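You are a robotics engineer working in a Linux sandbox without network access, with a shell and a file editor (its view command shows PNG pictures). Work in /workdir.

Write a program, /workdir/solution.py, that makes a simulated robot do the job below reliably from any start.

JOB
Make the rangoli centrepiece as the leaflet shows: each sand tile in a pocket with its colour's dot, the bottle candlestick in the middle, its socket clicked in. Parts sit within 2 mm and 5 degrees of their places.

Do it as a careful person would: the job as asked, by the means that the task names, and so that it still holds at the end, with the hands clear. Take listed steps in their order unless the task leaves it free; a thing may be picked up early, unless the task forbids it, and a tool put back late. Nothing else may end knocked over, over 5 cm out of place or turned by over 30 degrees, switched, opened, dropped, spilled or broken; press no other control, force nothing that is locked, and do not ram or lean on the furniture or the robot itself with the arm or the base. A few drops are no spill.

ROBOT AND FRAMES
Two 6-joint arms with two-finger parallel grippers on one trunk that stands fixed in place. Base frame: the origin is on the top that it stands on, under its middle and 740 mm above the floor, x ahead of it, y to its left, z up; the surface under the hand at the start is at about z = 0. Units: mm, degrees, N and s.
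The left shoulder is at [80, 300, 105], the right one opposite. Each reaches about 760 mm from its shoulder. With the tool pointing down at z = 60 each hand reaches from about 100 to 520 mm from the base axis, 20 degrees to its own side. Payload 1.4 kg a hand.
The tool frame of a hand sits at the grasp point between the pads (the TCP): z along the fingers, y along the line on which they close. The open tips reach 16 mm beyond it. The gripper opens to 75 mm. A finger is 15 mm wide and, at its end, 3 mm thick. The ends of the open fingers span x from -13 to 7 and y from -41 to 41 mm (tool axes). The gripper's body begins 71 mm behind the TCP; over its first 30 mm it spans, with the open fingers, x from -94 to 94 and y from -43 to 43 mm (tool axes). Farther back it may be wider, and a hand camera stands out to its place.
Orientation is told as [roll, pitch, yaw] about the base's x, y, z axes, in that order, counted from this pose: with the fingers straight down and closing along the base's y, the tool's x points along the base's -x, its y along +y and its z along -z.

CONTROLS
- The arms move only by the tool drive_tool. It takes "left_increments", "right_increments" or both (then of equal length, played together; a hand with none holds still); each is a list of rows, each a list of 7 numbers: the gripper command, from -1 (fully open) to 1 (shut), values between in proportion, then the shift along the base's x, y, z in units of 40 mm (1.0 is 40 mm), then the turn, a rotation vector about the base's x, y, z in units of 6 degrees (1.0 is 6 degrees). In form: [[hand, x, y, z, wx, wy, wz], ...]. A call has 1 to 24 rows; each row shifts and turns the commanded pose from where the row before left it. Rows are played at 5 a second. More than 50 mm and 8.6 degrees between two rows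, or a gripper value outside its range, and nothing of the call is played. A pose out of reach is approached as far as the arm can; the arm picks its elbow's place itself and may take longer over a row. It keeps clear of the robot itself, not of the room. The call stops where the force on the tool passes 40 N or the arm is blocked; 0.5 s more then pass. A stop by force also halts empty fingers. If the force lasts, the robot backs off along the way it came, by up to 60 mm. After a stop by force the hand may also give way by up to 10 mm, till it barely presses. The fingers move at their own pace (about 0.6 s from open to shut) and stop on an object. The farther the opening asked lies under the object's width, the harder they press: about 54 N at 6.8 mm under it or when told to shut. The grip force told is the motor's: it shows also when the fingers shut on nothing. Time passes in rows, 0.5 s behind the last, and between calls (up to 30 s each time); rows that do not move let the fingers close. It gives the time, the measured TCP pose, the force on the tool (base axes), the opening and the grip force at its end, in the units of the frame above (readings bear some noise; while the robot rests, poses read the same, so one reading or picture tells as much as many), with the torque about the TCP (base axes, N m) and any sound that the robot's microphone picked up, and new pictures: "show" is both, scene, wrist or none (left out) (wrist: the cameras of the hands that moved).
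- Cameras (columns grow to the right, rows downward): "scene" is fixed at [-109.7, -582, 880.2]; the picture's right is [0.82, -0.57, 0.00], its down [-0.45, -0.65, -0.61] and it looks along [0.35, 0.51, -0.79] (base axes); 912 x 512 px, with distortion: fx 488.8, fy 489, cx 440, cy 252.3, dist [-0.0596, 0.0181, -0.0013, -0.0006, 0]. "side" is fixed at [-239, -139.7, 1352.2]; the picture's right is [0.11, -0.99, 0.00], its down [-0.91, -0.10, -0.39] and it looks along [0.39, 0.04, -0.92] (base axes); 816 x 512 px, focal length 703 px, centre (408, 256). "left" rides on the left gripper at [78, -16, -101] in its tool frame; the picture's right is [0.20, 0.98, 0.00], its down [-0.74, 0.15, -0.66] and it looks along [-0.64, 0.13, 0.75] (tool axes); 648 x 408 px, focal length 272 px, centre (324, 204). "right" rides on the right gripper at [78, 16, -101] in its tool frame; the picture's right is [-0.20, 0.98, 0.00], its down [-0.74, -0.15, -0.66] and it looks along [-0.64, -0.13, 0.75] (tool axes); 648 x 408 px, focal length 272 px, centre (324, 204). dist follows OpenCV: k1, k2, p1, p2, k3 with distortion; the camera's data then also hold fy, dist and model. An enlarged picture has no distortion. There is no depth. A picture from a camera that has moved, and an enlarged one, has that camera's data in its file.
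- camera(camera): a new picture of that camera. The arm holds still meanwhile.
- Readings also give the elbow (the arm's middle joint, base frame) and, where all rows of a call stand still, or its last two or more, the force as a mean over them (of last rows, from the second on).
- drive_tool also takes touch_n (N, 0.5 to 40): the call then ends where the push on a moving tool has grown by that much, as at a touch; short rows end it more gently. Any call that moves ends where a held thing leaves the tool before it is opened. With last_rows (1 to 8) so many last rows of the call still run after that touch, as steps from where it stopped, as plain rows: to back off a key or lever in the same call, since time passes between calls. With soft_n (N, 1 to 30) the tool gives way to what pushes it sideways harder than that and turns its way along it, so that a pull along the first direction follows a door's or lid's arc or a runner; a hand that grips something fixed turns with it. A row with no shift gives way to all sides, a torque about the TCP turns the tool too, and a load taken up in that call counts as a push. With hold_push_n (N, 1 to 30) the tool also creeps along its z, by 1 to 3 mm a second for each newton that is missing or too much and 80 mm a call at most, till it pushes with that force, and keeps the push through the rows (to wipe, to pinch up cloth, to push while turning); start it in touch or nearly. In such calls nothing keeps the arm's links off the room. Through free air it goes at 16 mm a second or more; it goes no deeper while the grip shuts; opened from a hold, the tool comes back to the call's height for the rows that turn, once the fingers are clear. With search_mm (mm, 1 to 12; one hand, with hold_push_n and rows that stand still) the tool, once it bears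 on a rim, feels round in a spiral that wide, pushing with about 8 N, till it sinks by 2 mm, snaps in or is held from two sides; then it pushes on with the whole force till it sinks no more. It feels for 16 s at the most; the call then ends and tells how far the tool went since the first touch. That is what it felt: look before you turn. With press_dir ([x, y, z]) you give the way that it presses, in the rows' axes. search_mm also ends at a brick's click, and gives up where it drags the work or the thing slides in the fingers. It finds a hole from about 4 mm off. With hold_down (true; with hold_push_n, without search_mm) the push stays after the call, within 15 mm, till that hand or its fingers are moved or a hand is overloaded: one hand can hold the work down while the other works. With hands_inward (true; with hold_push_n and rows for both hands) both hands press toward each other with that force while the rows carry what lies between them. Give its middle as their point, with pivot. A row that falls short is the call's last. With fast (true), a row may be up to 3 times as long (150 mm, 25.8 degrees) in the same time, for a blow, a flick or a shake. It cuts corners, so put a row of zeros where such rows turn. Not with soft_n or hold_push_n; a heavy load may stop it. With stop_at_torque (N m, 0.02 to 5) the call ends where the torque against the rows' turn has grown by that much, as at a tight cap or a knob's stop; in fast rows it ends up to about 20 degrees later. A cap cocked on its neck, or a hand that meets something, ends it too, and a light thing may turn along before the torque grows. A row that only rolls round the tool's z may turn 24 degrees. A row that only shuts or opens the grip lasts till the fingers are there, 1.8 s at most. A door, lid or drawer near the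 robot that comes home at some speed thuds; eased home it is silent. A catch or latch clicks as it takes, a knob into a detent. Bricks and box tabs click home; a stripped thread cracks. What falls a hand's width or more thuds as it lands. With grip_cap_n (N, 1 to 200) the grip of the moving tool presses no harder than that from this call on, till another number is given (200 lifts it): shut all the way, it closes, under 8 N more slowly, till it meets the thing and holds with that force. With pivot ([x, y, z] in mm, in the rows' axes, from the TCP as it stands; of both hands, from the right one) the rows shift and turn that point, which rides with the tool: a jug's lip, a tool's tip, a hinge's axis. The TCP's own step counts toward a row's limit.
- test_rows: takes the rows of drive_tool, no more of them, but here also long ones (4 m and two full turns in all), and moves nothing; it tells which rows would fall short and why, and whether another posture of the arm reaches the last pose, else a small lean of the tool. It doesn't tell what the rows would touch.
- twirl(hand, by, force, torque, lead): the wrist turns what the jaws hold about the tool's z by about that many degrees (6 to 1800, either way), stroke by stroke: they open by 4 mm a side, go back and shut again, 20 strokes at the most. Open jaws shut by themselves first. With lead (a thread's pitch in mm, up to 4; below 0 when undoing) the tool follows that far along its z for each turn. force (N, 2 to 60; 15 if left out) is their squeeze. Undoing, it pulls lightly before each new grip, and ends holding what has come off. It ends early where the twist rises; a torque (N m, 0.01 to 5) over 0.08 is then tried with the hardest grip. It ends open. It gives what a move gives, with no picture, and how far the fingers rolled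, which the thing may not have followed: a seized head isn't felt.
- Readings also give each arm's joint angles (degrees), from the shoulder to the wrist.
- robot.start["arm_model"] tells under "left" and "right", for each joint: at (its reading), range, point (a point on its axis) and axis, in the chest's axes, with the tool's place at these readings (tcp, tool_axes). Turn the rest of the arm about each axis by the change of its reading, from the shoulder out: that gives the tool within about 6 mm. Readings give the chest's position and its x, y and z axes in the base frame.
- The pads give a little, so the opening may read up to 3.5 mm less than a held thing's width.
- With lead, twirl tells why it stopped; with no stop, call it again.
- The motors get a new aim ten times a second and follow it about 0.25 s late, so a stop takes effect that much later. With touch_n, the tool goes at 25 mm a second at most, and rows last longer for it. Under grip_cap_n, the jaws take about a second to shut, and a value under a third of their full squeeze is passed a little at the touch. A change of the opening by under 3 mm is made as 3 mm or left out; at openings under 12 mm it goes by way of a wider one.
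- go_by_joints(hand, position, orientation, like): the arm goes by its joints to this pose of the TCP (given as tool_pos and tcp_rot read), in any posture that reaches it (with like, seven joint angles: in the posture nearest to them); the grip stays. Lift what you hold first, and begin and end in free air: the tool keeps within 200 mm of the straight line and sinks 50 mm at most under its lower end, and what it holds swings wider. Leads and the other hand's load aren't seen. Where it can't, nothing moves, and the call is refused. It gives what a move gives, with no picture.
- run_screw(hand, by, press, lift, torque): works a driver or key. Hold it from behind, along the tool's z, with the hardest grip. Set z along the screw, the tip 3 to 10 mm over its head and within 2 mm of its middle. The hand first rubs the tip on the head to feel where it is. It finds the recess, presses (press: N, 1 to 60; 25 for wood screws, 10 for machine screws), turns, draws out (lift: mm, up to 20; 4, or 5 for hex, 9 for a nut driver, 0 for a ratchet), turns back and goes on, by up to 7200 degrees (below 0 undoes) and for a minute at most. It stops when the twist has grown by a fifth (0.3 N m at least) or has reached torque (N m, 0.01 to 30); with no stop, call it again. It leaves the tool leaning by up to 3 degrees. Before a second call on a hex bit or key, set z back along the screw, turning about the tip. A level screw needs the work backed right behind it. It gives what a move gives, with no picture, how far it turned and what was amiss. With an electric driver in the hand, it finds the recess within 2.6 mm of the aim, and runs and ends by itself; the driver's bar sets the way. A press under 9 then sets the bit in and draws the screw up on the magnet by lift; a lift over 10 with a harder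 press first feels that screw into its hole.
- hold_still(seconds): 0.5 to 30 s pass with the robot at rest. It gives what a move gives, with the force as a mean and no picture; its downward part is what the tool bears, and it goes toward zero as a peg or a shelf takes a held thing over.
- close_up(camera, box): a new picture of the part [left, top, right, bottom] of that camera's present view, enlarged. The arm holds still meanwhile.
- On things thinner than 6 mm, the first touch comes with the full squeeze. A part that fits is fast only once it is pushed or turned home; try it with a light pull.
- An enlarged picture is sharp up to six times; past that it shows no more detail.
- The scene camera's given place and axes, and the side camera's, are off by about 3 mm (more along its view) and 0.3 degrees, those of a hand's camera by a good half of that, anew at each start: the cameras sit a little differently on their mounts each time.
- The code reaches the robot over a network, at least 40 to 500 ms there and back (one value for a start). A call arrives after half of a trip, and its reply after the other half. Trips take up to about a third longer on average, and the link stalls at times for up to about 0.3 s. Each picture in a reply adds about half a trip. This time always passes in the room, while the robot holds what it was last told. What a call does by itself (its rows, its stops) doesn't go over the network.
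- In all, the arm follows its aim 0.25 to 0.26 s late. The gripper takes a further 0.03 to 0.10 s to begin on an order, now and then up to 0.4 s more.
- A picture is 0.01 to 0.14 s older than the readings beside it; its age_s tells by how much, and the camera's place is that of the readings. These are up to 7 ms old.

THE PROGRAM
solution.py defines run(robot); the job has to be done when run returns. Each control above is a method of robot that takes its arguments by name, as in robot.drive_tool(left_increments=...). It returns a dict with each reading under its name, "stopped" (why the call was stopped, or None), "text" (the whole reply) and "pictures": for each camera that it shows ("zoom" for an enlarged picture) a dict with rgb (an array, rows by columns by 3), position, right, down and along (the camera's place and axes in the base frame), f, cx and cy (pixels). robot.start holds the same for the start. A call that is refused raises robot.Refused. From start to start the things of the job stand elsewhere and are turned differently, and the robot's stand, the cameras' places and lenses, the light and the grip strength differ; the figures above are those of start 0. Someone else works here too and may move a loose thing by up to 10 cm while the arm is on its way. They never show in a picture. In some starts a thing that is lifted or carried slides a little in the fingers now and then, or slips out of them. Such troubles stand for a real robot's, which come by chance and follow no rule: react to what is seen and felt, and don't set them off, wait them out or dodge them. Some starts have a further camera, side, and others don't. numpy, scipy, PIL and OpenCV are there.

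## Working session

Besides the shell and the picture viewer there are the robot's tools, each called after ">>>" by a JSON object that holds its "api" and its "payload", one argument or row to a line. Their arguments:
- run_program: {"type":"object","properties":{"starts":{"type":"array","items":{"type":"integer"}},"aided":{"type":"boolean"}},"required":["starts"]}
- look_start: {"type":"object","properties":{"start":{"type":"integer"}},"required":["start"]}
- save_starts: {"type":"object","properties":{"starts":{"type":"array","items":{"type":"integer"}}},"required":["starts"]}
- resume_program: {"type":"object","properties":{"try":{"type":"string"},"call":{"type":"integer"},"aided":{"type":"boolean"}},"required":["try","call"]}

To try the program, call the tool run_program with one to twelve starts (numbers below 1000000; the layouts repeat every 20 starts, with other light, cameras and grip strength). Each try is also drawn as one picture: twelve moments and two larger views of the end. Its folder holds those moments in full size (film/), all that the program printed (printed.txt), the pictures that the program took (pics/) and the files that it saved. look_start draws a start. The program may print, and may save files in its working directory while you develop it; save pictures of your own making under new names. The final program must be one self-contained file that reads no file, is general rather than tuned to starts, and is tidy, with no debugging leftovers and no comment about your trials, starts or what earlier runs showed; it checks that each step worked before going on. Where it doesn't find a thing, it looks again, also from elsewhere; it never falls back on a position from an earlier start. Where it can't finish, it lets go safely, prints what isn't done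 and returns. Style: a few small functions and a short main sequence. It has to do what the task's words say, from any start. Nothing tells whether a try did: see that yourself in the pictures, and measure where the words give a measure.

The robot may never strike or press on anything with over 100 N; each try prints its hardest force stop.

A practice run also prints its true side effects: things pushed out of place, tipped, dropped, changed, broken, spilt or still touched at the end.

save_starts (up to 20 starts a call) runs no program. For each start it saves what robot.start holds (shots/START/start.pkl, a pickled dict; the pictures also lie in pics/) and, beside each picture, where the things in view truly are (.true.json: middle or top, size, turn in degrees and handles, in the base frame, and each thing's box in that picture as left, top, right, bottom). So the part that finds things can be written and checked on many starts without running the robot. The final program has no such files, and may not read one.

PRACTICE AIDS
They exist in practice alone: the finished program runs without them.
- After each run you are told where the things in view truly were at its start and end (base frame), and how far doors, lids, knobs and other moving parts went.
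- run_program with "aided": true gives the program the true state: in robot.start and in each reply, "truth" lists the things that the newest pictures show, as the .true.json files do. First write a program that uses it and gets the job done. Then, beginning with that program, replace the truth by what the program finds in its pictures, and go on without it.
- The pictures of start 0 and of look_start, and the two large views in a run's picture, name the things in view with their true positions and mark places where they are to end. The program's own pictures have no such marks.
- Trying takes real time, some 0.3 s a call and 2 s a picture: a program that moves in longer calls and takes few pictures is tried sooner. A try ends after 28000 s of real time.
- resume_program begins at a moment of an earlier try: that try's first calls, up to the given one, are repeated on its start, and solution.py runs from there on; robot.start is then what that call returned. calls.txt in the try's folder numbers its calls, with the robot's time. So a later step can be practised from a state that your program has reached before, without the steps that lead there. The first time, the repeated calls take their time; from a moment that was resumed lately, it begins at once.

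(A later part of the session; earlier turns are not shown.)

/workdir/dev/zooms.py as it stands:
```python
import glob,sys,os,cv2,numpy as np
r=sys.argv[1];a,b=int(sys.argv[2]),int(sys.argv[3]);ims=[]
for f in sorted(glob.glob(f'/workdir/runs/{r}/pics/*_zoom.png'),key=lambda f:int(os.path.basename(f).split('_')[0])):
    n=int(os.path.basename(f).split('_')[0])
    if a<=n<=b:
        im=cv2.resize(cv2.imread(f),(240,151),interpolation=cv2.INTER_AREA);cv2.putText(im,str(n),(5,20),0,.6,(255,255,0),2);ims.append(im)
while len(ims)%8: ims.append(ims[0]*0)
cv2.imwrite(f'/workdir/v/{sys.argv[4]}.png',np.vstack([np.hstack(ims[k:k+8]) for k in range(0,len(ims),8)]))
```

View /workdir/v/a.png

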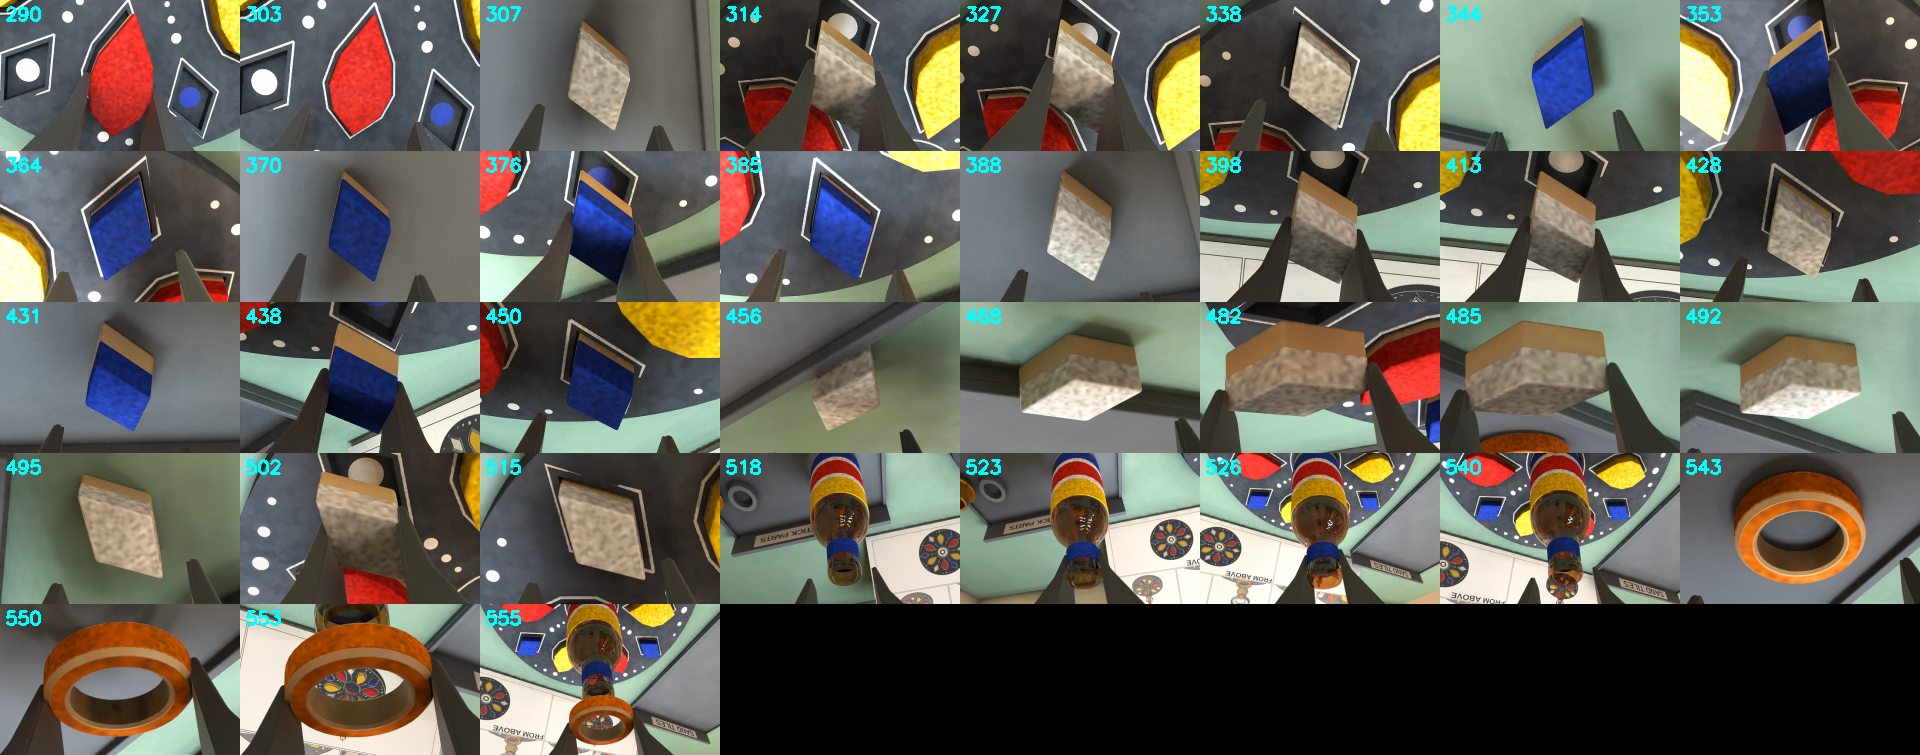

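View /workdir/v/b.png

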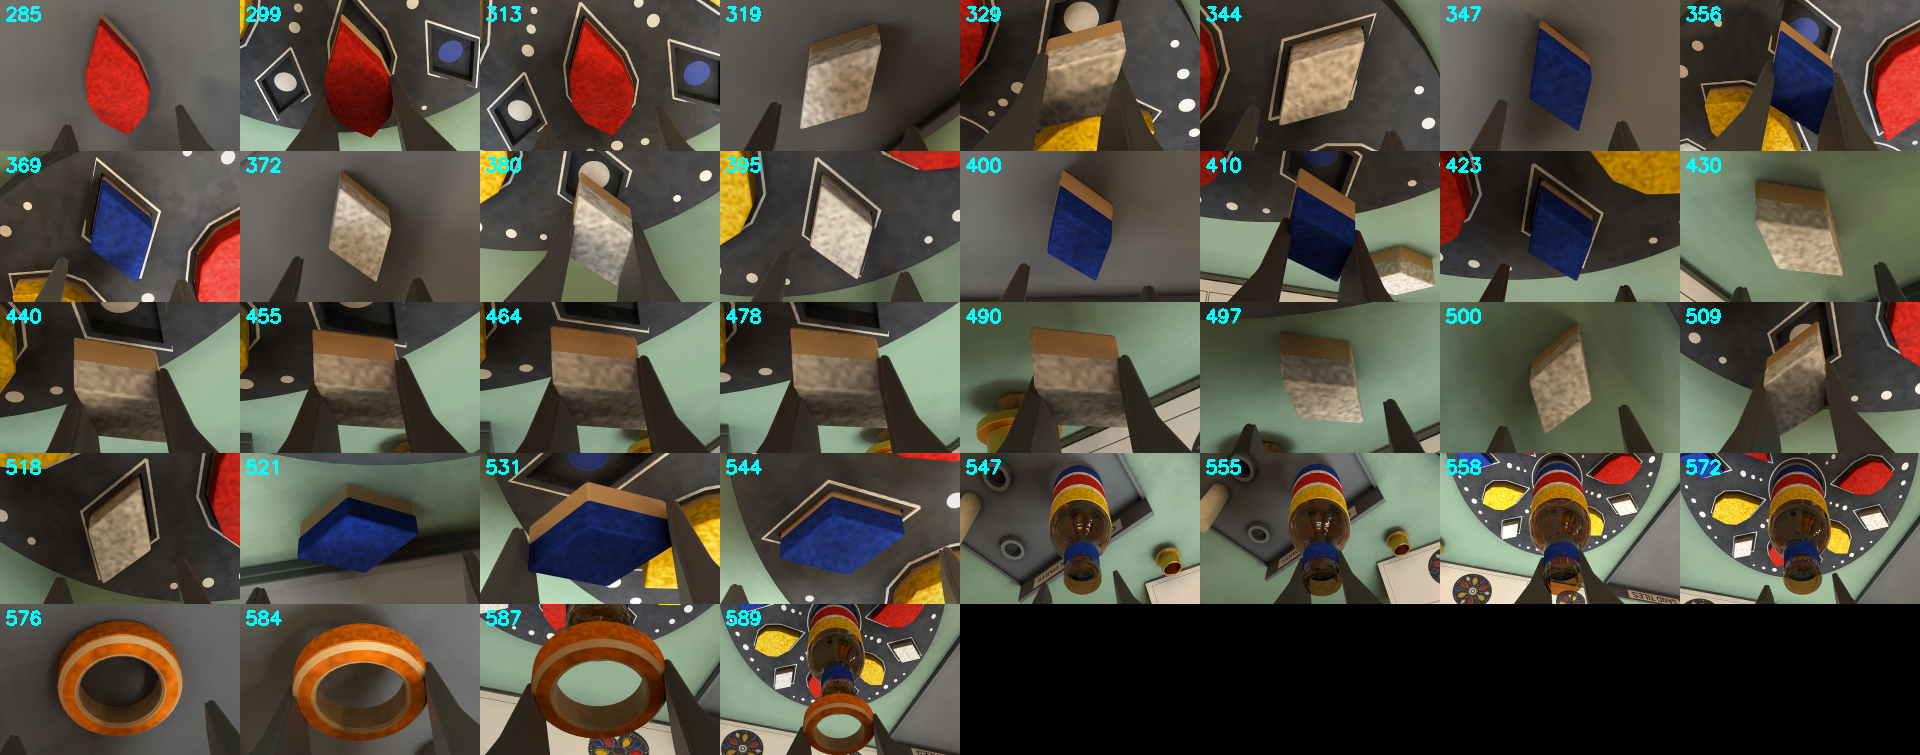

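>>> {"api": "run_program", "payload": {
  "starts": [3026,3027,3028,3029,3030,3031,3032,517,644,738,859,901]
}}

```text
start 3026: the program ran to its end; ended at 1194 s after 613 calls; force stops 0; side effects: none; picture: runs/034_start3026/film.png
truly, at the start (base frame, mm): rangoli slate middle [288.0, -57.0, 10.0], turned -96.0 degrees; red petal tile middle [259.0, 264.0, 15.0], turned -10.0 degrees; yellow petal tile middle [338.0, 190.0, 15.0], turned 6.0 degrees; red petal tile middle [443.0, 258.0, 15.0], turned 7.0 degrees; yellow petal tile middle [255.0, 148.0, 15.0], turned 174.0 degrees; red petal tile middle [353.0, 319.0, 15.0], turned 7.0 degrees; yellow petal tile middle [457.0, 124.0, 15.0], turned 6.0 degrees; blue diamond tile middle [332.0, 128.0, 15.0], turned 148.0 degrees; white diamond tile middle [261.0, 322.0, 15.0], turned 4.0 degrees; blue diamond tile middle [441.0, 200.0, 15.0], turned 4.0 degrees; white diamond tile middle [257.0, 206.0, 15.0], turned 1.0 degrees; blue diamond tile middle [351.0, 261.0, 15.0], turned 4.0 degrees; white diamond tile middle [445.0, 316.0, 15.0], turned -6.0 degrees; striped stubby bottle middle [341.0, -342.0, 81.0], turned 90.0 degrees; orange neck ring middle [245.0, -301.0, 12.0], turned -33.0 degrees; drip dish middle [473.0, -371.0, 6.0], turned 128.0 degrees
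truly, at the end (base frame, mm): rangoli slate middle [288.0, -57.0, 10.0], turned -96.0 degrees; red petal tile middle [248.0, -114.0, 23.0], turned -125.0 degrees; yellow petal tile middle [329.0, 0.0, 23.0], turned 54.0 degrees; red petal tile middle [259.0, 7.0, 23.0], turned 115.0 degrees; yellow petal tile middle [219.0, -50.0, 23.0], turned 175.0 degrees; red petal tile middle [358.0, -64.0, 23.0], turned -5.0 degrees; yellow petal tile middle [317.0, -121.0, 23.0], turned -66.0 degrees; blue diamond tile middle [279.0, -152.0, 23.0], turned 84.0 degrees; white diamond tile middle [298.0, 37.0, 23.0], turned -95.0 degrees; blue diamond tile middle [375.0, -18.0, 23.0], turned 25.0 degrees; white diamond tile middle [202.0, -96.0, 23.0], turned -156.0 degrees; blue diamond tile middle [211.0, -2.0, 23.0], turned -36.0 degrees; white diamond tile middle [365.0, -113.0, 23.0], turned -36.0 degrees; striped stubby bottle middle [289.0, -57.0, 89.0], turned 158.0 degrees; orange neck ring middle [289.0, -57.0, 128.0], turned 48.0 degrees; drip dish middle [289.0, -57.0, 174.0], turned -165.0 degrees

start 3027: the program ran to its end; ended at 1052 s after 623 calls; force stops 0; side effects: none; picture: runs/034_start3027/film.png
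truly, at the start (base frame, mm): rangoli slate middle [322.0, -228.0, 10.0], turned -89.0 degrees; red petal tile middle [257.0, 119.0, 15.0], turned -8.0 degrees; yellow petal tile middle [349.0, 61.0, 15.0], turned 172.0 degrees; red petal tile middle [441.0, 119.0, 15.0], turned 9.0 degrees; yellow petal tile middle [238.0, -19.0, 15.0], turned 174.0 degrees; red petal tile middle [349.0, 177.0, 15.0], turned 9.0 degrees; yellow petal tile middle [441.0, 3.0, 15.0], turned -8.0 degrees; blue diamond tile middle [349.0, 3.0, 15.0], turned 3.0 degrees; white diamond tile middle [257.0, 177.0, 15.0], turned 6.0 degrees; blue diamond tile middle [486.0, -75.0, 9.0], turned 133.0 degrees; white diamond tile middle [264.0, 36.0, 15.0], turned 120.0 degrees; blue diamond tile middle [349.0, 119.0, 15.0], turned 6.0 degrees; white diamond tile middle [441.0, 177.0, 15.0], turned -4.0 degrees; striped stubby bottle middle [516.0, -509.0, 75.0], turned -118.0 degrees; orange neck ring middle [233.0, -486.0, 12.0], turned 133.0 degrees; drip dish middle [250.0, -586.0, 12.0], turned -92.0 degrees
truly, at the end (base frame, mm): rangoli slate middle [322.0, -228.0, 10.0], turned -89.0 degrees; red petal tile middle [288.0, -289.0, 23.0], turned -119.0 degrees; yellow petal tile middle [356.0, -167.0, 23.0], turned 61.0 degrees; red petal tile middle [392.0, -227.0, 23.0], turned 1.0 degrees; yellow petal tile middle [251.0, -229.0, 23.0], turned -179.0 degrees; red petal tile middle [286.0, -168.0, 23.0], turned 121.0 degrees; yellow petal tile middle [357.0, -288.0, 23.0], turned -59.0 degrees; blue diamond tile middle [323.0, -323.0, 23.0], turned -89.0 degrees; white diamond tile middle [321.0, -133.0, 23.0], turned -90.0 degrees; blue diamond tile middle [239.0, -182.0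, 23.0], turned 150.0 degrees; white diamond tile middle [405.0, -275.0, 23.0], turned -29.0 degrees; blue diamond tile middle [404.0, -180.0, 23.0], turned 31.0 degrees; white diamond tile middle [241.0, -276.0, 23.0], turned 31.0 degrees; striped stubby bottle middle [322.0, -228.0, 89.0], turned -71.0 degrees; orange neck ring middle [322.0, -229.0, 128.0], turned 165.0 degrees; drip dish middle [323.0, -228.0, 174.0], turned -60.0 degrees

start 3028: the program ran to its end; ended at 1131 s after 576 calls; force stops 0; side effects: none; picture: runs/034_start3028/film.png
truly, at the start (base frame, mm): rangoli slate middle [275.0, -218.0, 10.0], turned 87.0 degrees; red petal tile middle [257.0, 119.0, 15.0], turned -8.0 degrees; yellow petal tile middle [349.0, 61.0, 15.0], turned 172.0 degrees; red petal tile middle [447.0, 140.0, 15.0], turned 89.0 degrees; yellow petal tile middle [265.0, 10.0, 15.0], turned 22.0 degrees; red petal tile middle [337.0, 134.0, 15.0], turned -83.0 degrees; yellow petal tile middle [427.0, -2.0, 15.0], turned 75.0 degrees; blue diamond tile middle [473.0, -100.0, 9.0], turned -174.0 degrees; white diamond tile middle [235.0, 181.0, 15.0], turned 94.0 degrees; blue diamond tile middle [441.0, 61.0, 15.0], turned 6.0 degrees; white diamond tile middle [257.0, 61.0, 15.0], turned 3.0 degrees; blue diamond tile middle [347.0, 9.0, 15.0], turned 29.0 degrees; white diamond tile middle [144.0, 84.0, 9.0], turned -103.0 degrees; striped stubby bottle middle [379.0, -501.0, 81.0], turned -24.0 degrees; orange neck ring middle [262.0, -458.0, 12.0], turned -92.0 degrees; drip dish middle [303.0, -587.0, 12.0], turned -75.0 degrees
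truly, at the end (base frame, mm): rangoli slate middle [275.0, -218.0, 10.0], turned 87.0 degrees; red petal tile middle [314.0, -160.0, 23.0], turned 56.0 degrees; yellow petal tile middle [237.0, -276.0, 23.0], turned -123.0 degrees; red petal tile middle [307.0, -281.0, 23.0], turned -63.0 degrees; yellow petal tile middle [345.0, -222.0, 23.0], turned -3.0 degrees; red petal tile middle [206.0, -214.0, 23.0], turned 177.0 degrees; yellow petal tile middle [244.0, -155.0, 23.0], turned 117.0 degrees; blue diamond tile middle [281.0, -123.0, 23.0], turned -94.0 degrees; white diamond tile middle [196.0, -166.0, 23.0], turned 146.0 degrees; blue diamond tile middle [190.0, -261.0, 23.0], turned -154.0 degrees; white diamond tile middle [270.0, -313.0, 23.0], turned -93.0 degrees; blue diamond tile middle [355.0, -271.0, 23.0], turned -33.0 degrees; white diamond tile middle [361.0, -176.0, 23.0], turned -154.0 degrees; striped stubby bottle middle [275.0, -218.0, 89.0], turned 32.0 degrees; orange neck ring middle [276.0, -219.0, 128.0], turned -6.0 degrees; drip dish middle [276.0, -218.0, 174.0], turned 11.0 degrees

start 3029: the program ran to its end; ended at 949 s after 560 calls; force stops 0; side effects: none; picture: runs/034_start3029/film.png
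truly, at the start (base frame, mm): rangoli slate middle [290.0, -115.0, 10.0], turned -87.0 degrees; red petal tile middle [238.0, 224.0, 15.0], turned -22.0 degrees; yellow petal tile middle [349.0, 161.0, 15.0], turned 172.0 degrees; red petal tile middle [467.0, 212.0, 15.0], turned 136.0 degrees; yellow petal tile middle [257.0, 103.0, 15.0], turned 176.0 degrees; red petal tile middle [349.0, 277.0, 15.0], turned 9.0 degrees; yellow petal tile middle [430.0, 96.0, 15.0], turned 35.0 degrees; blue diamond tile middle [349.0, 103.0, 15.0], turned 3.0 degrees; white diamond tile middle [257.0, 277.0, 15.0], turned 6.0 degrees; blue diamond tile middle [471.0, -2.0, 9.0], turned 147.0 degrees; white diamond tile middle [257.0, 161.0, 15.0], turned 3.0 degrees; blue diamond tile middle [321.0, 216.0, 15.0], turned 54.0 degrees; white diamond tile middle [441.0, 277.0, 15.0], turned -4.0 degrees; striped stubby bottle middle [387.0, -409.0, 81.0], turned -28.0 degrees; orange neck ring middle [223.0, -379.0, 12.0], turned -26.0 degrees; drip dish middle [294.0, -480.0, 12.0], turned -179.0 degrees
truly, at the end (base frame, mm): rangoli slate middle [290.0, -115.0, 10.0], turned -87.0 degrees; red petal tile middle [258.0, -177.0, 23.0], turned -118.0 degrees; yellow petal tile middle [221.0, -118.0, 23.0], turned -177.0 degrees; red petal tile middle [252.0, -56.0, 23.0], turned 123.0 degrees; yellow petal tile middle [322.0, -53.0, 23.0], turned 63.0 degrees; red petal tile middle [360.0, -111.0, 23.0], turned 3.0 degrees; yellow petal tile middle [328.0, -174.0, 23.0], turned -57.0 degrees; blue diamond tile middle [206.0, -71.0, 23.0], turned -27.0 degrees; white diamond tile middle [286.0, -20.0, 23.0], turned -87.0 degrees; blue diamond tile middle [295.0, -209.0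, 23.0], turned 93.0 degrees; white diamond tile middle [375.0, -158.0, 23.0], turned -26.0 degrees; blue diamond tile middle [370.0, -63.0, 23.0], turned -147.0 degrees; white diamond tile middle [211.0, -166.0, 23.0], turned -146.0 degrees; striped stubby bottle middle [291.0, -115.0, 89.0], turned 22.0 degrees; orange neck ring middle [291.0, -114.0, 128.0], turned -8.0 degrees; drip dish middle [291.0, -115.0, 174.0], turned -84.0 degrees

start 3030: the program ran to its end; ended at 1100 s after 599 calls; force stops 0; side effects: none; picture: runs/034_start3030/film.png
truly, at the start (base frame, mm): rangoli slate middle [266.0, -120.0, 10.0], turned 4.0 degrees; red petal tile middle [263.0, 264.0, 15.0], turned -45.0 degrees; yellow petal tile middle [321.0, 169.0, 15.0], turned 19.0 degrees; red petal tile middle [454.0, -6.0, 9.0], turned 34.0 degrees; yellow petal tile middle [257.0, 103.0, 15.0], turned 176.0 degrees; red petal tile middle [349.0, 277.0, 15.0], turned 9.0 degrees; yellow petal tile middle [418.0, 97.0, 15.0], turned 135.0 degrees; blue diamond tile middle [317.0, 93.0, 15.0], turned 102.0 degrees; white diamond tile middle [478.0, 212.0, 15.0], turned 132.0 degrees; blue diamond tile middle [441.0, 161.0, 15.0], turned 6.0 degrees; white diamond tile middle [190.0, 248.0, 9.0], turned 93.0 degrees; blue diamond tile middle [349.0, 219.0, 15.0], turned 6.0 degrees; white diamond tile middle [441.0, 277.0, 15.0], turned -4.0 degrees; striped stubby bottle middle [369.0, -364.0, 81.0], turned -99.0 degrees; orange neck ring middle [222.0, -322.0, 12.0], turned -93.0 degrees; drip dish middle [306.0, -472.0, 12.0], turned 90.0 degrees
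truly, at the end (base frame, mm): rangoli slate middle [266.0, -120.0, 10.0], turned 4.0 degrees; red petal tile middle [209.0, -158.0, 23.0], turned -146.0 degrees; yellow petal tile middle [271.0, -189.0, 23.0], turned -86.0 degrees; red petal tile middle [262.0, -49.0, 23.0], turned 94.0 degrees; yellow petal tile middle [204.0, -89.0, 23.0], turned 154.0 degrees; red petal tile middle [330.0, -150.0, 23.0], turned -26.0 degrees; yellow petal tile middle [325.0, -80.0, 23.0], turned 34.0 degrees; blue diamond tile middle [225.0, -205.0, 23.0], turned 64.0 degrees; white diamond tile middle [320.0, -199.0, 23.0], turned 124.0 degrees; blue diamond tile middle [361.0, -113.0, 23.0], turned 4.0 degrees; white diamond tile middle [171.0, -126.0, 23.0], turned -176.0 degrees; blue diamond tile middle [213.0, -40.0, 23.0], turned -56.0 degrees; white diamond tile middle [308.0, -34.0, 23.0], turned -116.0 degrees; striped stubby bottle middle [267.0, -120.0, 89.0], turned -48.0 degrees; orange neck ring middle [266.0, -120.0, 128.0], turned -145.0 degrees; drip dish middle [268.0, -120.0, 174.0], turned 171.0 degrees
Trouble: something has been moved
Trouble: the red petal is not where it was

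start 3031: the program ran to its end; ended at 1071 s after 538 calls; force stops 0; side effects: none; picture: runs/034_start3031/film.png
truly, at the start (base frame, mm): rangoli slate middle [227.0, -99.0, 10.0], turned -91.0 degrees; red petal tile middle [215.0, 222.0, 15.0], turned -10.0 degrees; yellow petal tile middle [305.0, 161.0, 15.0], turned 170.0 degrees; red petal tile middle [399.0, 215.0, 15.0], turned 7.0 degrees; yellow petal tile middle [217.0, 128.0, 15.0], turned 47.0 degrees; red petal tile middle [309.0, 277.0, 15.0], turned 7.0 degrees; yellow petal tile middle [422.0, 81.0, 15.0], turned 11.0 degrees; blue diamond tile middle [332.0, 108.0, 15.0], turned 33.0 degrees; white diamond tile middle [217.0, 280.0, 15.0], turned 4.0 degrees; blue diamond tile middle [371.0, 167.0, 15.0], turned -163.0 degrees; white diamond tile middle [141.0, 170.0, 9.0], turned -96.0 degrees; blue diamond tile middle [307.0, 219.0, 15.0], turned 4.0 degrees; white diamond tile middle [401.0, 273.0, 15.0], turned -6.0 degrees; striped stubby bottle middle [309.0, -346.0, 81.0], turned -91.0 degrees; orange neck ring middle [157.0, -345.0, 12.0], turned 165.0 degrees; drip dish middle [232.0, -476.0, 12.0], turned 52.0 degrees
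truly, at the end (base frame, mm): rangoli slate middle [227.0, -99.0, 10.0], turned -91.0 degrees; red petal tile middle [194.0, -38.0, 23.0], turned 119.0 degrees; yellow petal tile middle [157.0, -97.0, 23.0], turned 179.0 degrees; red petal tile middle [191.0, -159.0, 23.0], turned -121.0 degrees; yellow petal tile middle [263.0, -40.0, 23.0], turned 59.0 degrees; red petal tile middle [297.0, -101.0, 23.0], turned -1.0 degrees; yellow petal tile middle [261.0, -161.0, 23.0], turned -61.0 degrees; blue diamond tile middle [225.0, -195.0, 23.0], turned -91.0 degrees; white diamond tile middle [143.0, -145.0, 23.0], turned -151.0 degrees; blue diamond tile middle [311.0, -54.0, 23.0], turned -152.0 degrees; white diamond tile middle [308.0, -149.0, 23.0], turned -32.0 degrees; blue diamond tile middle [146.0, -50.0, 23.0], turned -31.0 degrees; white diamond tile middle [229.0, -4.0, 23.0], turned -91.0 degrees; striped stubby bottle middle [227.0, -99.0, 89.0], turned -31.0 degrees; orange neck ring middle [228.0, -99.0, 128.0], turned 118.0 degrees; drip dish middle [228.0, -99.0, 174.0], turned 177.0 degrees

start 3032: the program ran to its end; ended at 1155 s after 598 calls; force stops 0; side effects: none; picture: runs/034_start3032/film.png
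truly, at the start (base frame, mm): rangoli slate middle [275.0, -105.0, 10.0], turned -90.0 degrees; red petal tile middle [298.0, 202.0, 15.0], turned -136.0 degrees; yellow petal tile middle [149.0, 3.0, 9.0], turned -108.0 degrees; red petal tile middle [372.0, 223.0, 15.0], turned -99.0 degrees; yellow petal tile middle [237.0, 94.0, 15.0], turned 136.0 degrees; red petal tile middle [303.0, 283.0, 15.0], turned 8.0 degrees; yellow petal tile middle [392.0, 108.0, 15.0], turned -9.0 degrees; blue diamond tile middle [305.0, 99.0, 15.0], turned 30.0 degrees; white diamond tile middle [443.0, 19.0, 9.0], turned 27.0 degrees; blue diamond tile middle [430.0, 174.0, 15.0], turned -52.0 degrees; white diamond tile middle [428.0, 231.0, 15.0], turned -143.0 degrees; blue diamond tile middle [223.0, 163.0, 15.0], turned 131.0 degrees; white diamond tile middle [438.0, 285.0, 15.0], turned -92.0 degrees; striped stubby bottle middle [304.0, -336.0, 81.0], turned -84.0 degrees; orange neck ring middle [435.0, -312.0, 6.0], turned 157.0 degrees; drip dish middle [222.0, -459.0, 12.0], turned 99.0 degrees
truly, at the end (base frame, mm): rangoli slate middle [275.0, -105.0, 10.0], turned -90.0 degrees; red petal tile middle [345.0, -105.0, 23.0], turned 0.0 degrees; yellow petal tile middle [205.0, -105.0, 23.0], turned 180.0 degrees; red petal tile middle [240.0, -44.0, 23.0], turned 120.0 degrees; yellow petal tile middle [310.0, -45.0, 23.0], turned 60.0 degrees; red petal tile middle [240.0, -166.0, 23.0], turned -120.0 degrees; yellow petal tile middle [310.0, -166.0, 23.0], turned -60.0 degrees; blue diamond tile middle [357.0, -58.0, 23.0], turned 31.0 degrees; white diamond tile middle [358.0, -153.0, 23.0], turned -29.0 degrees; blue diamond tile middle [275.0, -201.0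, 23.0], turned -90.0 degrees; white diamond tile middle [275.0, -11.0, 23.0], turned 90.0 degrees; blue diamond tile middle [193.0, -57.0, 23.0], turned 150.0 degrees; white diamond tile middle [193.0, -152.0, 23.0], turned -150.0 degrees; striped stubby bottle middle [276.0, -105.0, 89.0], turned -40.0 degrees; orange neck ring middle [277.0, -106.0, 128.0], turned -159.0 degrees; drip dish middle [276.0, -105.0, 174.0], turned -157.0 degrees

start 517: the program ran to its end; ended at 938 s after 528 calls; force stops 0; side effects: none; picture: runs/034_start517/film.png
truly, at the start (base frame, mm): rangoli slate middle [231.0, 91.0, 10.0], turned 87.0 degrees; red petal tile middle [222.0, 411.0, 15.0], turned -2.0 degrees; yellow petal tile middle [320.0, 363.0, 15.0], turned 178.0 degrees; red petal tile middle [405.0, 430.0, 15.0], turned 15.0 degrees; yellow petal tile middle [234.0, 296.0, 15.0], turned -178.0 degrees; red petal tile middle [308.0, 478.0, 15.0], turned 15.0 degrees; yellow petal tile middle [417.0, 314.0, 15.0], turned -2.0 degrees; blue diamond tile middle [325.0, 305.0, 15.0], turned 9.0 degrees; white diamond tile middle [207.0, 472.0, 15.0], turned -23.0 degrees; blue diamond tile middle [411.0, 372.0, 15.0], turned 12.0 degrees; white diamond tile middle [228.0, 354.0, 15.0], turned 9.0 degrees; blue diamond tile middle [314.0, 421.0, 15.0], turned 12.0 degrees; white diamond tile middle [489.0, 206.0, 9.0], turned -93.0 degrees; striped stubby bottle middle [311.0, -134.0, 81.0], turned -87.0 degrees; orange neck ring middle [470.0, -192.0, 6.0], turned 77.0 degrees; drip dish middle [197.0, -255.0, 12.0], turned -87.0 degrees
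truly, at the end (base frame, mm): rangoli slate middle [231.0, 91.0, 10.0], turned 87.0 degrees; red petal tile middle [162.0, 95.0, 23.0], turned 177.0 degrees; yellow petal tile middle [193.0, 33.0, 23.0], turned -122.0 degrees; red petal tile middle [269.0, 150.0, 23.0], turned 57.0 degrees; yellow petal tile middle [200.0, 154.0, 23.0], turned 117.0 degrees; red petal tile middle [263.0, 29.0, 23.0], turned -62.0 degrees; yellow petal tile middle [301.0, 88.0, 23.0], turned -2.0 degrees; blue diamond tile middle [236.0, 186.0, 23.0], turned 86.0 degrees; white diamond tile middle [226.0, -3.0, 23.0], turned -93.0 degrees; blue diamond tile middle [147.0, 48.0, 23.0], turned -153.0 degrees; white diamond tile middle [152.0, 144.0, 23.0], turned -34.0 degrees; blue diamond tile middle [311.0, 40.0, 23.0], turned -33.0 degrees; white diamond tile middle [315.0, 134.0, 23.0], turned 27.0 degrees; striped stubby bottle middle [232.0, 91.0, 89.0], turned -46.0 degrees; orange neck ring middle [232.0, 91.0, 128.0], turned 132.0 degrees; drip dish middle [232.0, 91.0, 174.0], turned -46.0 degrees

start 644: the program ran to its end; ended at 1025 s after 620 calls; force stops 0; side effects: none; picture: runs/034_start644/film.png
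truly, at the start (base frame, mm): rangoli slate middle [269.0, -104.0, 10.0], turned -86.0 degrees; red petal tile middle [257.0, 214.0, 15.0], turned -4.0 degrees; yellow petal tile middle [353.0, 162.0, 15.0], turned 176.0 degrees; red petal tile middle [441.0, 226.0, 15.0], turned 13.0 degrees; yellow petal tile middle [265.0, 98.0, 15.0], turned 180.0 degrees; red petal tile middle [345.0, 278.0, 15.0], turned 13.0 degrees; yellow petal tile middle [448.0, 110.0, 15.0], turned -4.0 degrees; blue diamond tile middle [357.0, 104.0, 15.0], turned 7.0 degrees; white diamond tile middle [253.0, 272.0, 15.0], turned 10.0 degrees; blue diamond tile middle [515.0, 279.0, 9.0], turned 58.0 degrees; white diamond tile middle [261.0, 156.0, 15.0], turned 7.0 degrees; blue diamond tile middle [349.0, 220.0, 15.0], turned 10.0 degrees; white diamond tile middle [437.0, 284.0, 15.0], turned 0.0 degrees; striped stubby bottle middle [498.0, -389.0, 75.0], turned 41.0 degrees; orange neck ring middle [371.0, -342.0, 12.0], turned 1.0 degrees; drip dish middle [335.0, -439.0, 12.0], turned 38.0 degrees
truly, at the end (base frame, mm): rangoli slate middle [269.0, -104.0, 10.0], turned -86.0 degrees; red petal tile middle [238.0, -166.0, 23.0], turned -116.0 degrees; yellow petal tile middle [300.0, -41.0, 23.0], turned 64.0 degrees; red petal tile middle [230.0, -46.0, 23.0], turned 124.0 degrees; yellow petal tile middle [200.0, -108.0, 23.0], turned -176.0 degrees; red petal tile middle [339.0, -99.0, 23.0], turned 4.0 degrees; yellow petal tile middle [308.0, -162.0, 23.0], turned -56.0 degrees; blue diamond tile middle [348.0, -51.0, 23.0], turned 34.0 degrees; white diamond tile middle [263.0, -9.0, 23.0], turned -86.0 degrees; blue diamond tile middle [275.0, -198.0, 23.0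], turned -86.0 degrees; white diamond tile middle [190.0, -157.0, 23.0], turned 34.0 degrees; blue diamond tile middle [184.0, -62.0, 23.0], turned -26.0 degrees; white diamond tile middle [354.0, -146.0, 23.0], turned -26.0 degrees; striped stubby bottle middle [269.0, -104.0, 89.0], turned 105.0 degrees; orange neck ring middle [268.0, -104.0, 128.0], turned 50.0 degrees; drip dish middle [269.0, -104.0, 174.0], turned 117.0 degrees
Trouble: something has been moved

start 738: the program ran to its end; ended at 998 s after 567 calls; force stops 0; side effects: none; picture: runs/034_start738/film.png
truly, at the start (base frame, mm): rangoli slate middle [236.0, -20.0, 10.0], turned 0.0 degrees; red petal tile middle [257.0, 319.0, 15.0], turned -8.0 degrees; yellow petal tile middle [349.0, 261.0, 15.0], turned 172.0 degrees; red petal tile middle [441.0, 319.0, 15.0], turned 9.0 degrees; yellow petal tile middle [258.0, 183.0, 15.0], turned 159.0 degrees; red petal tile middle [349.0, 377.0, 15.0], turned 9.0 degrees; yellow petal tile middle [441.0, 203.0, 15.0], turned -8.0 degrees; blue diamond tile middle [358.0, 190.0, 15.0], turned -112.0 degrees; white diamond tile middle [257.0, 377.0, 15.0], turned 6.0 degrees; blue diamond tile middle [441.0, 261.0, 15.0], turned 6.0 degrees; white diamond tile middle [192.0, 156.0, 9.0], turned 107.0 degrees; blue diamond tile middle [349.0, 319.0, 15.0], turned 6.0 degrees; white diamond tile middle [422.0, 376.0, 15.0], turned 176.0 degrees; striped stubby bottle middle [365.0, -251.0, 81.0], turned -101.0 degrees; orange neck ring middle [495.0, -343.0, 6.0], turned 171.0 degrees; drip dish middle [224.0, -272.0, 12.0], turned 58.0 degrees
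truly, at the end (base frame, mm): rangoli slate middle [236.0, -20.0, 10.0], turned 0.0 degrees; red petal tile middle [176.0, -55.0, 23.0], turned -150.0 degrees; yellow petal tile middle [176.0, 16.0, 23.0], turned 149.0 degrees; red petal tile middle [297.0, -56.0, 23.0], turned -31.0 degrees; yellow petal tile middle [236.0, -91.0, 23.0], turned -90.0 degrees; red petal tile middle [237.0, 50.0, 23.0], turned 89.0 degrees; yellow petal tile middle [298.0, 14.0, 23.0], turned 30.0 degrees; blue diamond tile middle [188.0, -102.0, 23.0], turned -120.0 degrees; white diamond tile middle [285.0, 62.0, 23.0], turned -121.0 degrees; blue diamond tile middle [331.0, -20.0, 23.0], turned 0.0 degrees; white diamond tile middle [283.0, -103.0, 23.0], turned 120.0 degrees; blue diamond tile middle [189.0, 63.0, 23.0], turned -60.0 degrees; white diamond tile middle [142.0, -20.0, 23.0], turned 180.0 degrees; striped stubby bottle middle [237.0, -20.0, 89.0], turned -56.0 degrees; orange neck ring middle [237.0, -20.0, 128.0], turned -129.0 degrees; drip dish middle [237.0, -20.0, 174.0], turned 163.0 degrees

start 859: the program ran to its end; ended at 1033 s after 586 calls; force stops 0; side effects: none; picture: runs/034_start859/film.png
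truly, at the start (base frame, mm): rangoli slate middle [314.0, 1.0, 10.0], turned -93.0 degrees; red petal tile middle [275.0, 326.0, 15.0], turned -137.0 degrees; yellow petal tile middle [353.0, 269.0, 15.0], turned 172.0 degrees; red petal tile middle [374.0, 215.0, 15.0], turned -7.0 degrees; yellow petal tile middle [262.0, 211.0, 15.0], turned 176.0 degrees; red petal tile middle [360.0, 378.0, 15.0], turned -161.0 degrees; yellow petal tile middle [446.0, 211.0, 15.0], turned -8.0 degrees; blue diamond tile middle [493.0, 117.0, 9.0], turned 96.0 degrees; white diamond tile middle [190.0, 356.0, 9.0], turned -118.0 degrees; blue diamond tile middle [445.0, 269.0, 15.0], turned 6.0 degrees; white diamond tile middle [261.0, 269.0, 15.0], turned 3.0 degrees; blue diamond tile middle [193.0, 222.0, 9.0], turned 92.0 degrees; white diamond tile middle [437.0, 393.0, 15.0], turned 161.0 degrees; striped stubby bottle middle [370.0, -245.0, 81.0], turned -104.0 degrees; orange neck ring middle [487.0, -265.0, 6.0], turned -3.0 degrees; drip dish middle [215.0, -278.0, 12.0], turned 41.0 degrees
truly, at the end (base frame, mm): rangoli slate middle [314.0, 1.0, 10.0], turned -93.0 degrees; red petal tile middle [383.0, -3.0, 23.0], turned -3.0 degrees; yellow petal tile middle [244.0, 5.0, 23.0], turned 177.0 degrees; red petal tile middle [275.0, -57.0, 23.0], turned -123.0 degrees; yellow petal tile middle [352.0, 59.0, 23.0], turned 57.0 degrees; red petal tile middle [282.0, 63.0, 23.0], turned 117.0 degrees; yellow petal tile middle [345.0, -61.0, 23.0], turned -63.0 degrees; blue diamond tile middle [308.0, -94.0, 23.0], turned 87.0 degrees; white diamond tile middle [393.0, -51.0, 23.0], turned 147.0 degrees; blue diamond tile middle [234.0, 53.0, 23.0], turned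 -34.0 degrees; white diamond tile middle [229.0, -41.0, 23.0], turned -153.0 degrees; blue diamond tile middle [399.0, 44.0, 23.0], turned 27.0 degrees; white diamond tile middle [319.0, 96.0, 23.0], turned 87.0 degrees; striped stubby bottle middle [314.0, 1.0, 89.0], turned -63.0 degrees; orange neck ring middle [314.0, 1.0, 128.0], turned 52.0 degrees; drip dish middle [314.0, 1.0, 174.0], turned 126.0 degrees

start 901: the program ran to its end; ended at 5692 s after 2139 calls; force stops 0; side effects: none; picture: runs/034_start901/film.png
truly, at the start (base frame, mm): rangoli slate middle [244.0, -106.0, 10.0], turned 88.0 degrees; red petal tile middle [180.0, 122.0, 9.0], turned -98.0 degrees; yellow petal tile middle [349.0, 161.0, 15.0], turned 172.0 degrees; red petal tile middle [441.0, 219.0, 15.0], turned 9.0 degrees; yellow petal tile middle [266.0, 115.0, 15.0], turned 127.0 degrees; red petal tile middle [349.0, 277.0, 15.0], turned 9.0 degrees; yellow petal tile middle [412.0, 92.0, 15.0], turned -124.0 degrees; blue diamond tile middle [339.0, 78.0, 15.0], turned -173.0 degrees; white diamond tile middle [257.0, 277.0, 15.0], turned 6.0 degrees; blue diamond tile middle [470.0, 7.0, 9.0], turned 100.0 degrees; white diamond tile middle [194.0, 193.0, 9.0], turned 60.0 degrees; blue diamond tile middle [349.0, 219.0, 15.0], turned 6.0 degrees; white diamond tile middle [441.0, 277.0, 15.0], turned -4.0 degrees; striped stubby bottle middle [497.0, -390.0, 75.0], turned -123.0 degrees; orange neck ring middle [266.0, -357.0, 12.0], turned 23.0 degrees; drip dish middle [230.0, -464.0, 12.0], turned -165.0 degrees
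truly, at the end (base frame, mm): rangoli slate middle [244.0, -106.0, 10.0], turned 88.0 degrees; red petal tile middle [273.0, -166.0, 30.0], turned -60.0 degrees; yellow petal tile middle [207.0, -165.0, 23.0], turned -122.0 degrees; red petal tile middle [174.0, -103.0, 23.0], turned 178.0 degrees; yellow petal tile middle [211.0, -44.0, 23.0], turned 118.0 degrees; red petal tile middle [281.0, -47.0, 23.0], turned 58.0 degrees; yellow petal tile middle [314.0, -109.0, 23.0], turned -2.0 degrees; blue diamond tile middle [160.0, -150.0, 23.0], turned 28.0 degrees; white diamond tile middle [164.0, -56.0, 23.0], turned -32.0 degrees; blue diamond tile middle [324.0, -157.0, 25.0], turned 148.0 degrees; white diamond tile middle [240.0, -201.0, 23.0], turned -93.0 degrees; blue diamond tile middle [248.0, -11.0, 23.0], turned -92.0 degrees; white diamond tile middle [328.0, -62.0, 23.0], turned 27.0 degrees; striped stubby bottle middle [311.0, -191.0, 50.0], turned 44.0 degrees; orange neck ring middle [339.0, -251.0, 33.0], turned -137.0 degrees; drip dish middle [360.0, -292.0, 25.0], turned -178.0 degrees
Trouble: the red petal needs another grasp
Trouble: the blue diamond is not where it was
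Trouble: the candle is not seen in its place
Trouble: not found: candle
Trouble: something has been moved
Trouble: not found: bottle, ring, socket, dish
Trouble: not found: bottle, ring
Trouble: not found: bottle, ring
Trouble: not found: bottle, ring
Trouble: not found: bottle, ring
Trouble: not found: bottle, ring
Trouble: not found: bottle, ring
Trouble: not found: bottle, ring
Not done: red petal, blue diamond, bottle, ring, socket, dish, candle
```

```bash
cd /workdir; ls runs/034_start901/pics/*.png | xargs -n1 basename | sort -n | sed -n 105,175p | tr '\n' ' '; python dev/zooms.py 034_start901 480 680 a; grep -n "" runs/034_start901/calls.txt | sed -n 520,600p | cut -d: -f2- | awk '{printf "%s %s %s | ", $1,$2,$4}'
```

```text
403_zoom.png 405_left.png 407_left.png 413_right.png 414_zoom.png 422_zoom.png 423_right.png 430_zoom.png 431_right.png 442_right.png 443_zoom.png 445_right.png 446_zoom.png 460_zoom.png 461_right.png 473_right.png 474_zoom.png 477_left.png 478_zoom.png 486_zoom.png 487_left.png 498_left.png 499_zoom.png 503_right.png 504_zoom.png 515_zoom.png 519_zoom.png 520_right.png 530_right.png 531_zoom.png 533_right.png 534_zoom.png 542_zoom.png 545_zoom.png 546_right.png 547_zoom.png 570_right.png 571_zoom.png 574_right.png 575_zoom.png 587_zoom.png 591_zoom.png 592_right.png 593_zoom.png 612_right.png 613_zoom.png 616_right.png 617_zoom.png 624_zoom.png 628_zoom.png 629_right.png 630_zoom.png 646_right.png 647_zoom.png 649_right.png 650_zoom.png 658_zoom.png 662_zoom.png 663_right.png 664_zoom.png 676_right.png 677_zoom.png 680_right.png 682_right.png 684_right.png 687_right.png 691_left.png 694_left.png 697_left.png 699_left.png 702_left.png 520 1106.8 drive_tool | 521 1108.2 drive_tool | 522 1108.6 camera | 523 1109.3 close_up | 524 1111.3 drive_tool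 | 525 1112.7 drive_tool | 526 1114.2 drive_tool | 527 1115.8 drive_tool | 528 1117.2 drive_tool | 529 1118.7 drive_tool | 530 1120.2 drive_tool | 531 1121.6 drive_tool | 532 1123.1 drive_tool | 533 1124.5 drive_tool | 534 1126.6 drive_tool | 535 1126.9 close_up | 536 1128.6 drive_tool | 537 1134.8 drive_tool | 538 1136.6 drive_tool | 539 1137.0 close_up | 540 1137.6 camera | 541 1138.2 close_up | 542 1139.9 drive_tool | 543 1141.3 drive_tool | 544 1142.8 drive_tool | 545 1144.3 drive_tool | 546 1145.7 drive_tool | 547 1147.2 drive_tool | 548 1148.8 drive_tool | 549 1150.4 drive_tool | 550 1152.1 drive_tool | 551 1153.6 drive_tool | 552 1155.0 drive_tool | 553 1156.5 drive_tool | 554 1157.9 drive_tool | 555 1159.4 drive_tool | 556 1160.8 drive_tool | 557 1162.3 drive_tool | 558 1164.2 drive_tool | 559 1164.5 camera | 560 1165.0 close_up | 561 1172.4 drive_tool | 562 1173.4 drive_tool | 563 1173.7 camera | 564 1174.4 close_up | 565 1176.5 drive_tool | 566 1178.1 drive_tool | 567 1179.6 drive_tool | 568 1181.1 drive_tool | 569 1183.1 drive_tool | 570 1185.1 drive_tool | 571 1185.4 close_up | 572 1187.2 drive_tool | 573 1193.6 drive_tool | 574 1194.9 drive_tool | 575 1195.2 close_up | 576 1195.8 camera | 577 1196.5 close_up | 578 1198.3 drive_tool | 579 1199.7 drive_tool | 580 1201.1 drive_tool | 581 1202.6 drive_tool | 582 1204.1 drive_tool | 583 1205.5 drive_tool | 584 1207.0 drive_tool | 585 1208.6 drive_tool | 586 1210.3 drive_tool | 587 1211.9 drive_tool | 588 1213.6 drive_tool | 589 1215.2 drive_tool | 590 1216.7 drive_tool | 591 1218.5 drive_tool | 592 1218.9 camera | 593 1219.5 close_up | 594 1226.4 drive_tool | 595 1226.8 camera | 596 1227.4 close_up | 597 1229.3 drive_tool | 598 1231.0 drive_tool | 599 1232.5 drive_tool | 600 1233.9 drive_tool | 
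```

View /workdir/v/a.png

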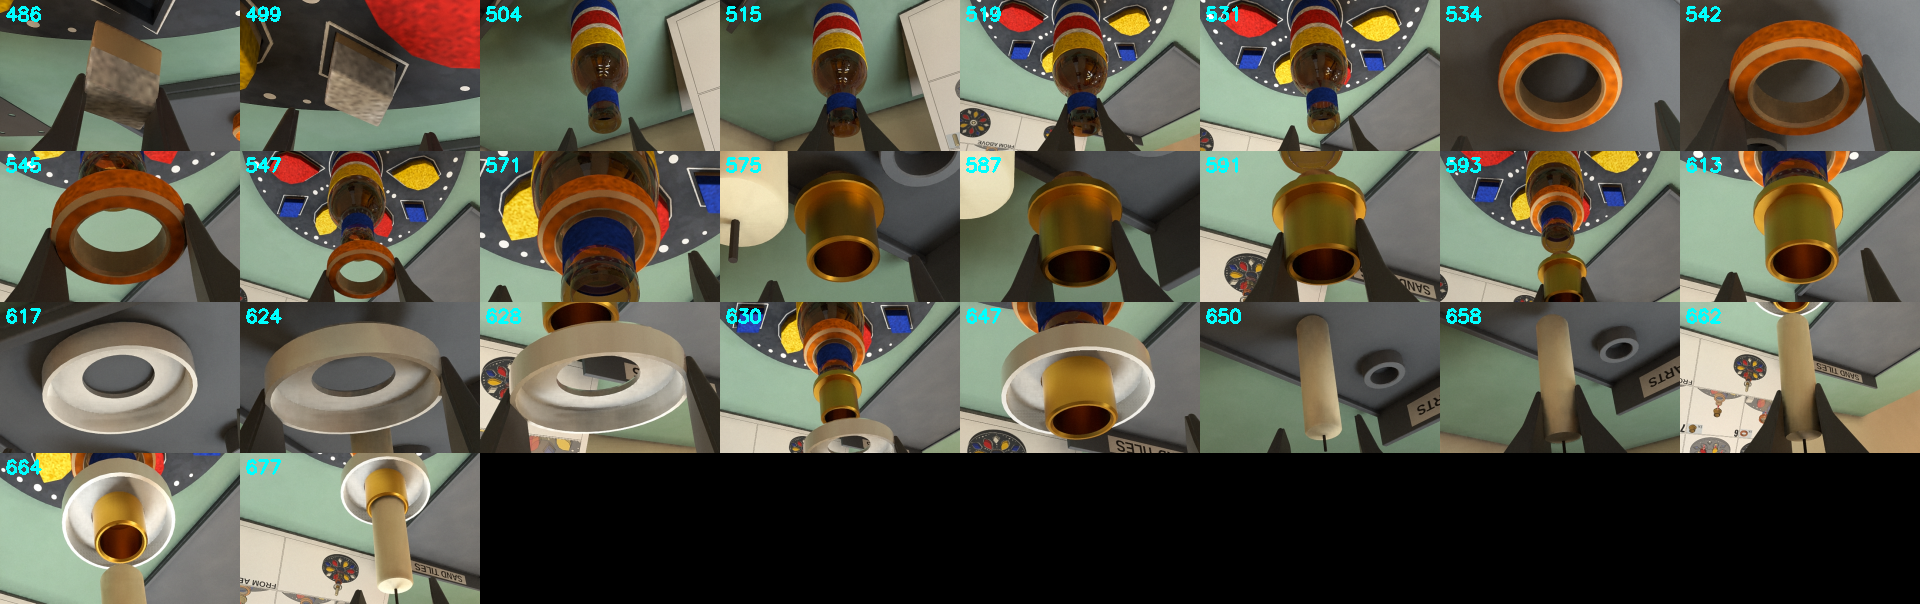

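```bash
cd /workdir; python - <<'E'
import glob,os,cv2,numpy as np
fs=[f for f in sorted(glob.glob('runs/034_start901/pics/*.png'),key=lambda f:int(os.path.basename(f).split('_')[0])) if int(os.path.basename(f).split('_')[0])>=676][:48]
ims=[]
for f in fs:
    im=cv2.resize(cv2.imread(f),(240,151),interpolation=cv2.INTER_AREA);cv2.putText(im,os.path.basename(f)[:-4],(5,20),0,.6,(255,255,0),2);ims.append(im)
cv2.imwrite('v/a.png',np.vstack([np.hstack(ims[k:k+8]) for k in range(0,48,8)]))
a=[cv2.resize(cv2.imread(f'runs/034_start901/pics/{n}.png'),None,fx=1.4,fy=1.4) for n in('676_right','677_zoom')]
cv2.imwrite('v/b.png',np.hstack(a))
E
ls runs/034_start901/film
```

```text
00_0s.png
01_86s.png
02_282s.png
03_564s.png
04_975s.png
05_1331s.png
06_2023s.png
07_2772s.png
08_3421s.png
09_3999s.png
10_4920s.png
11_5692s.png
```

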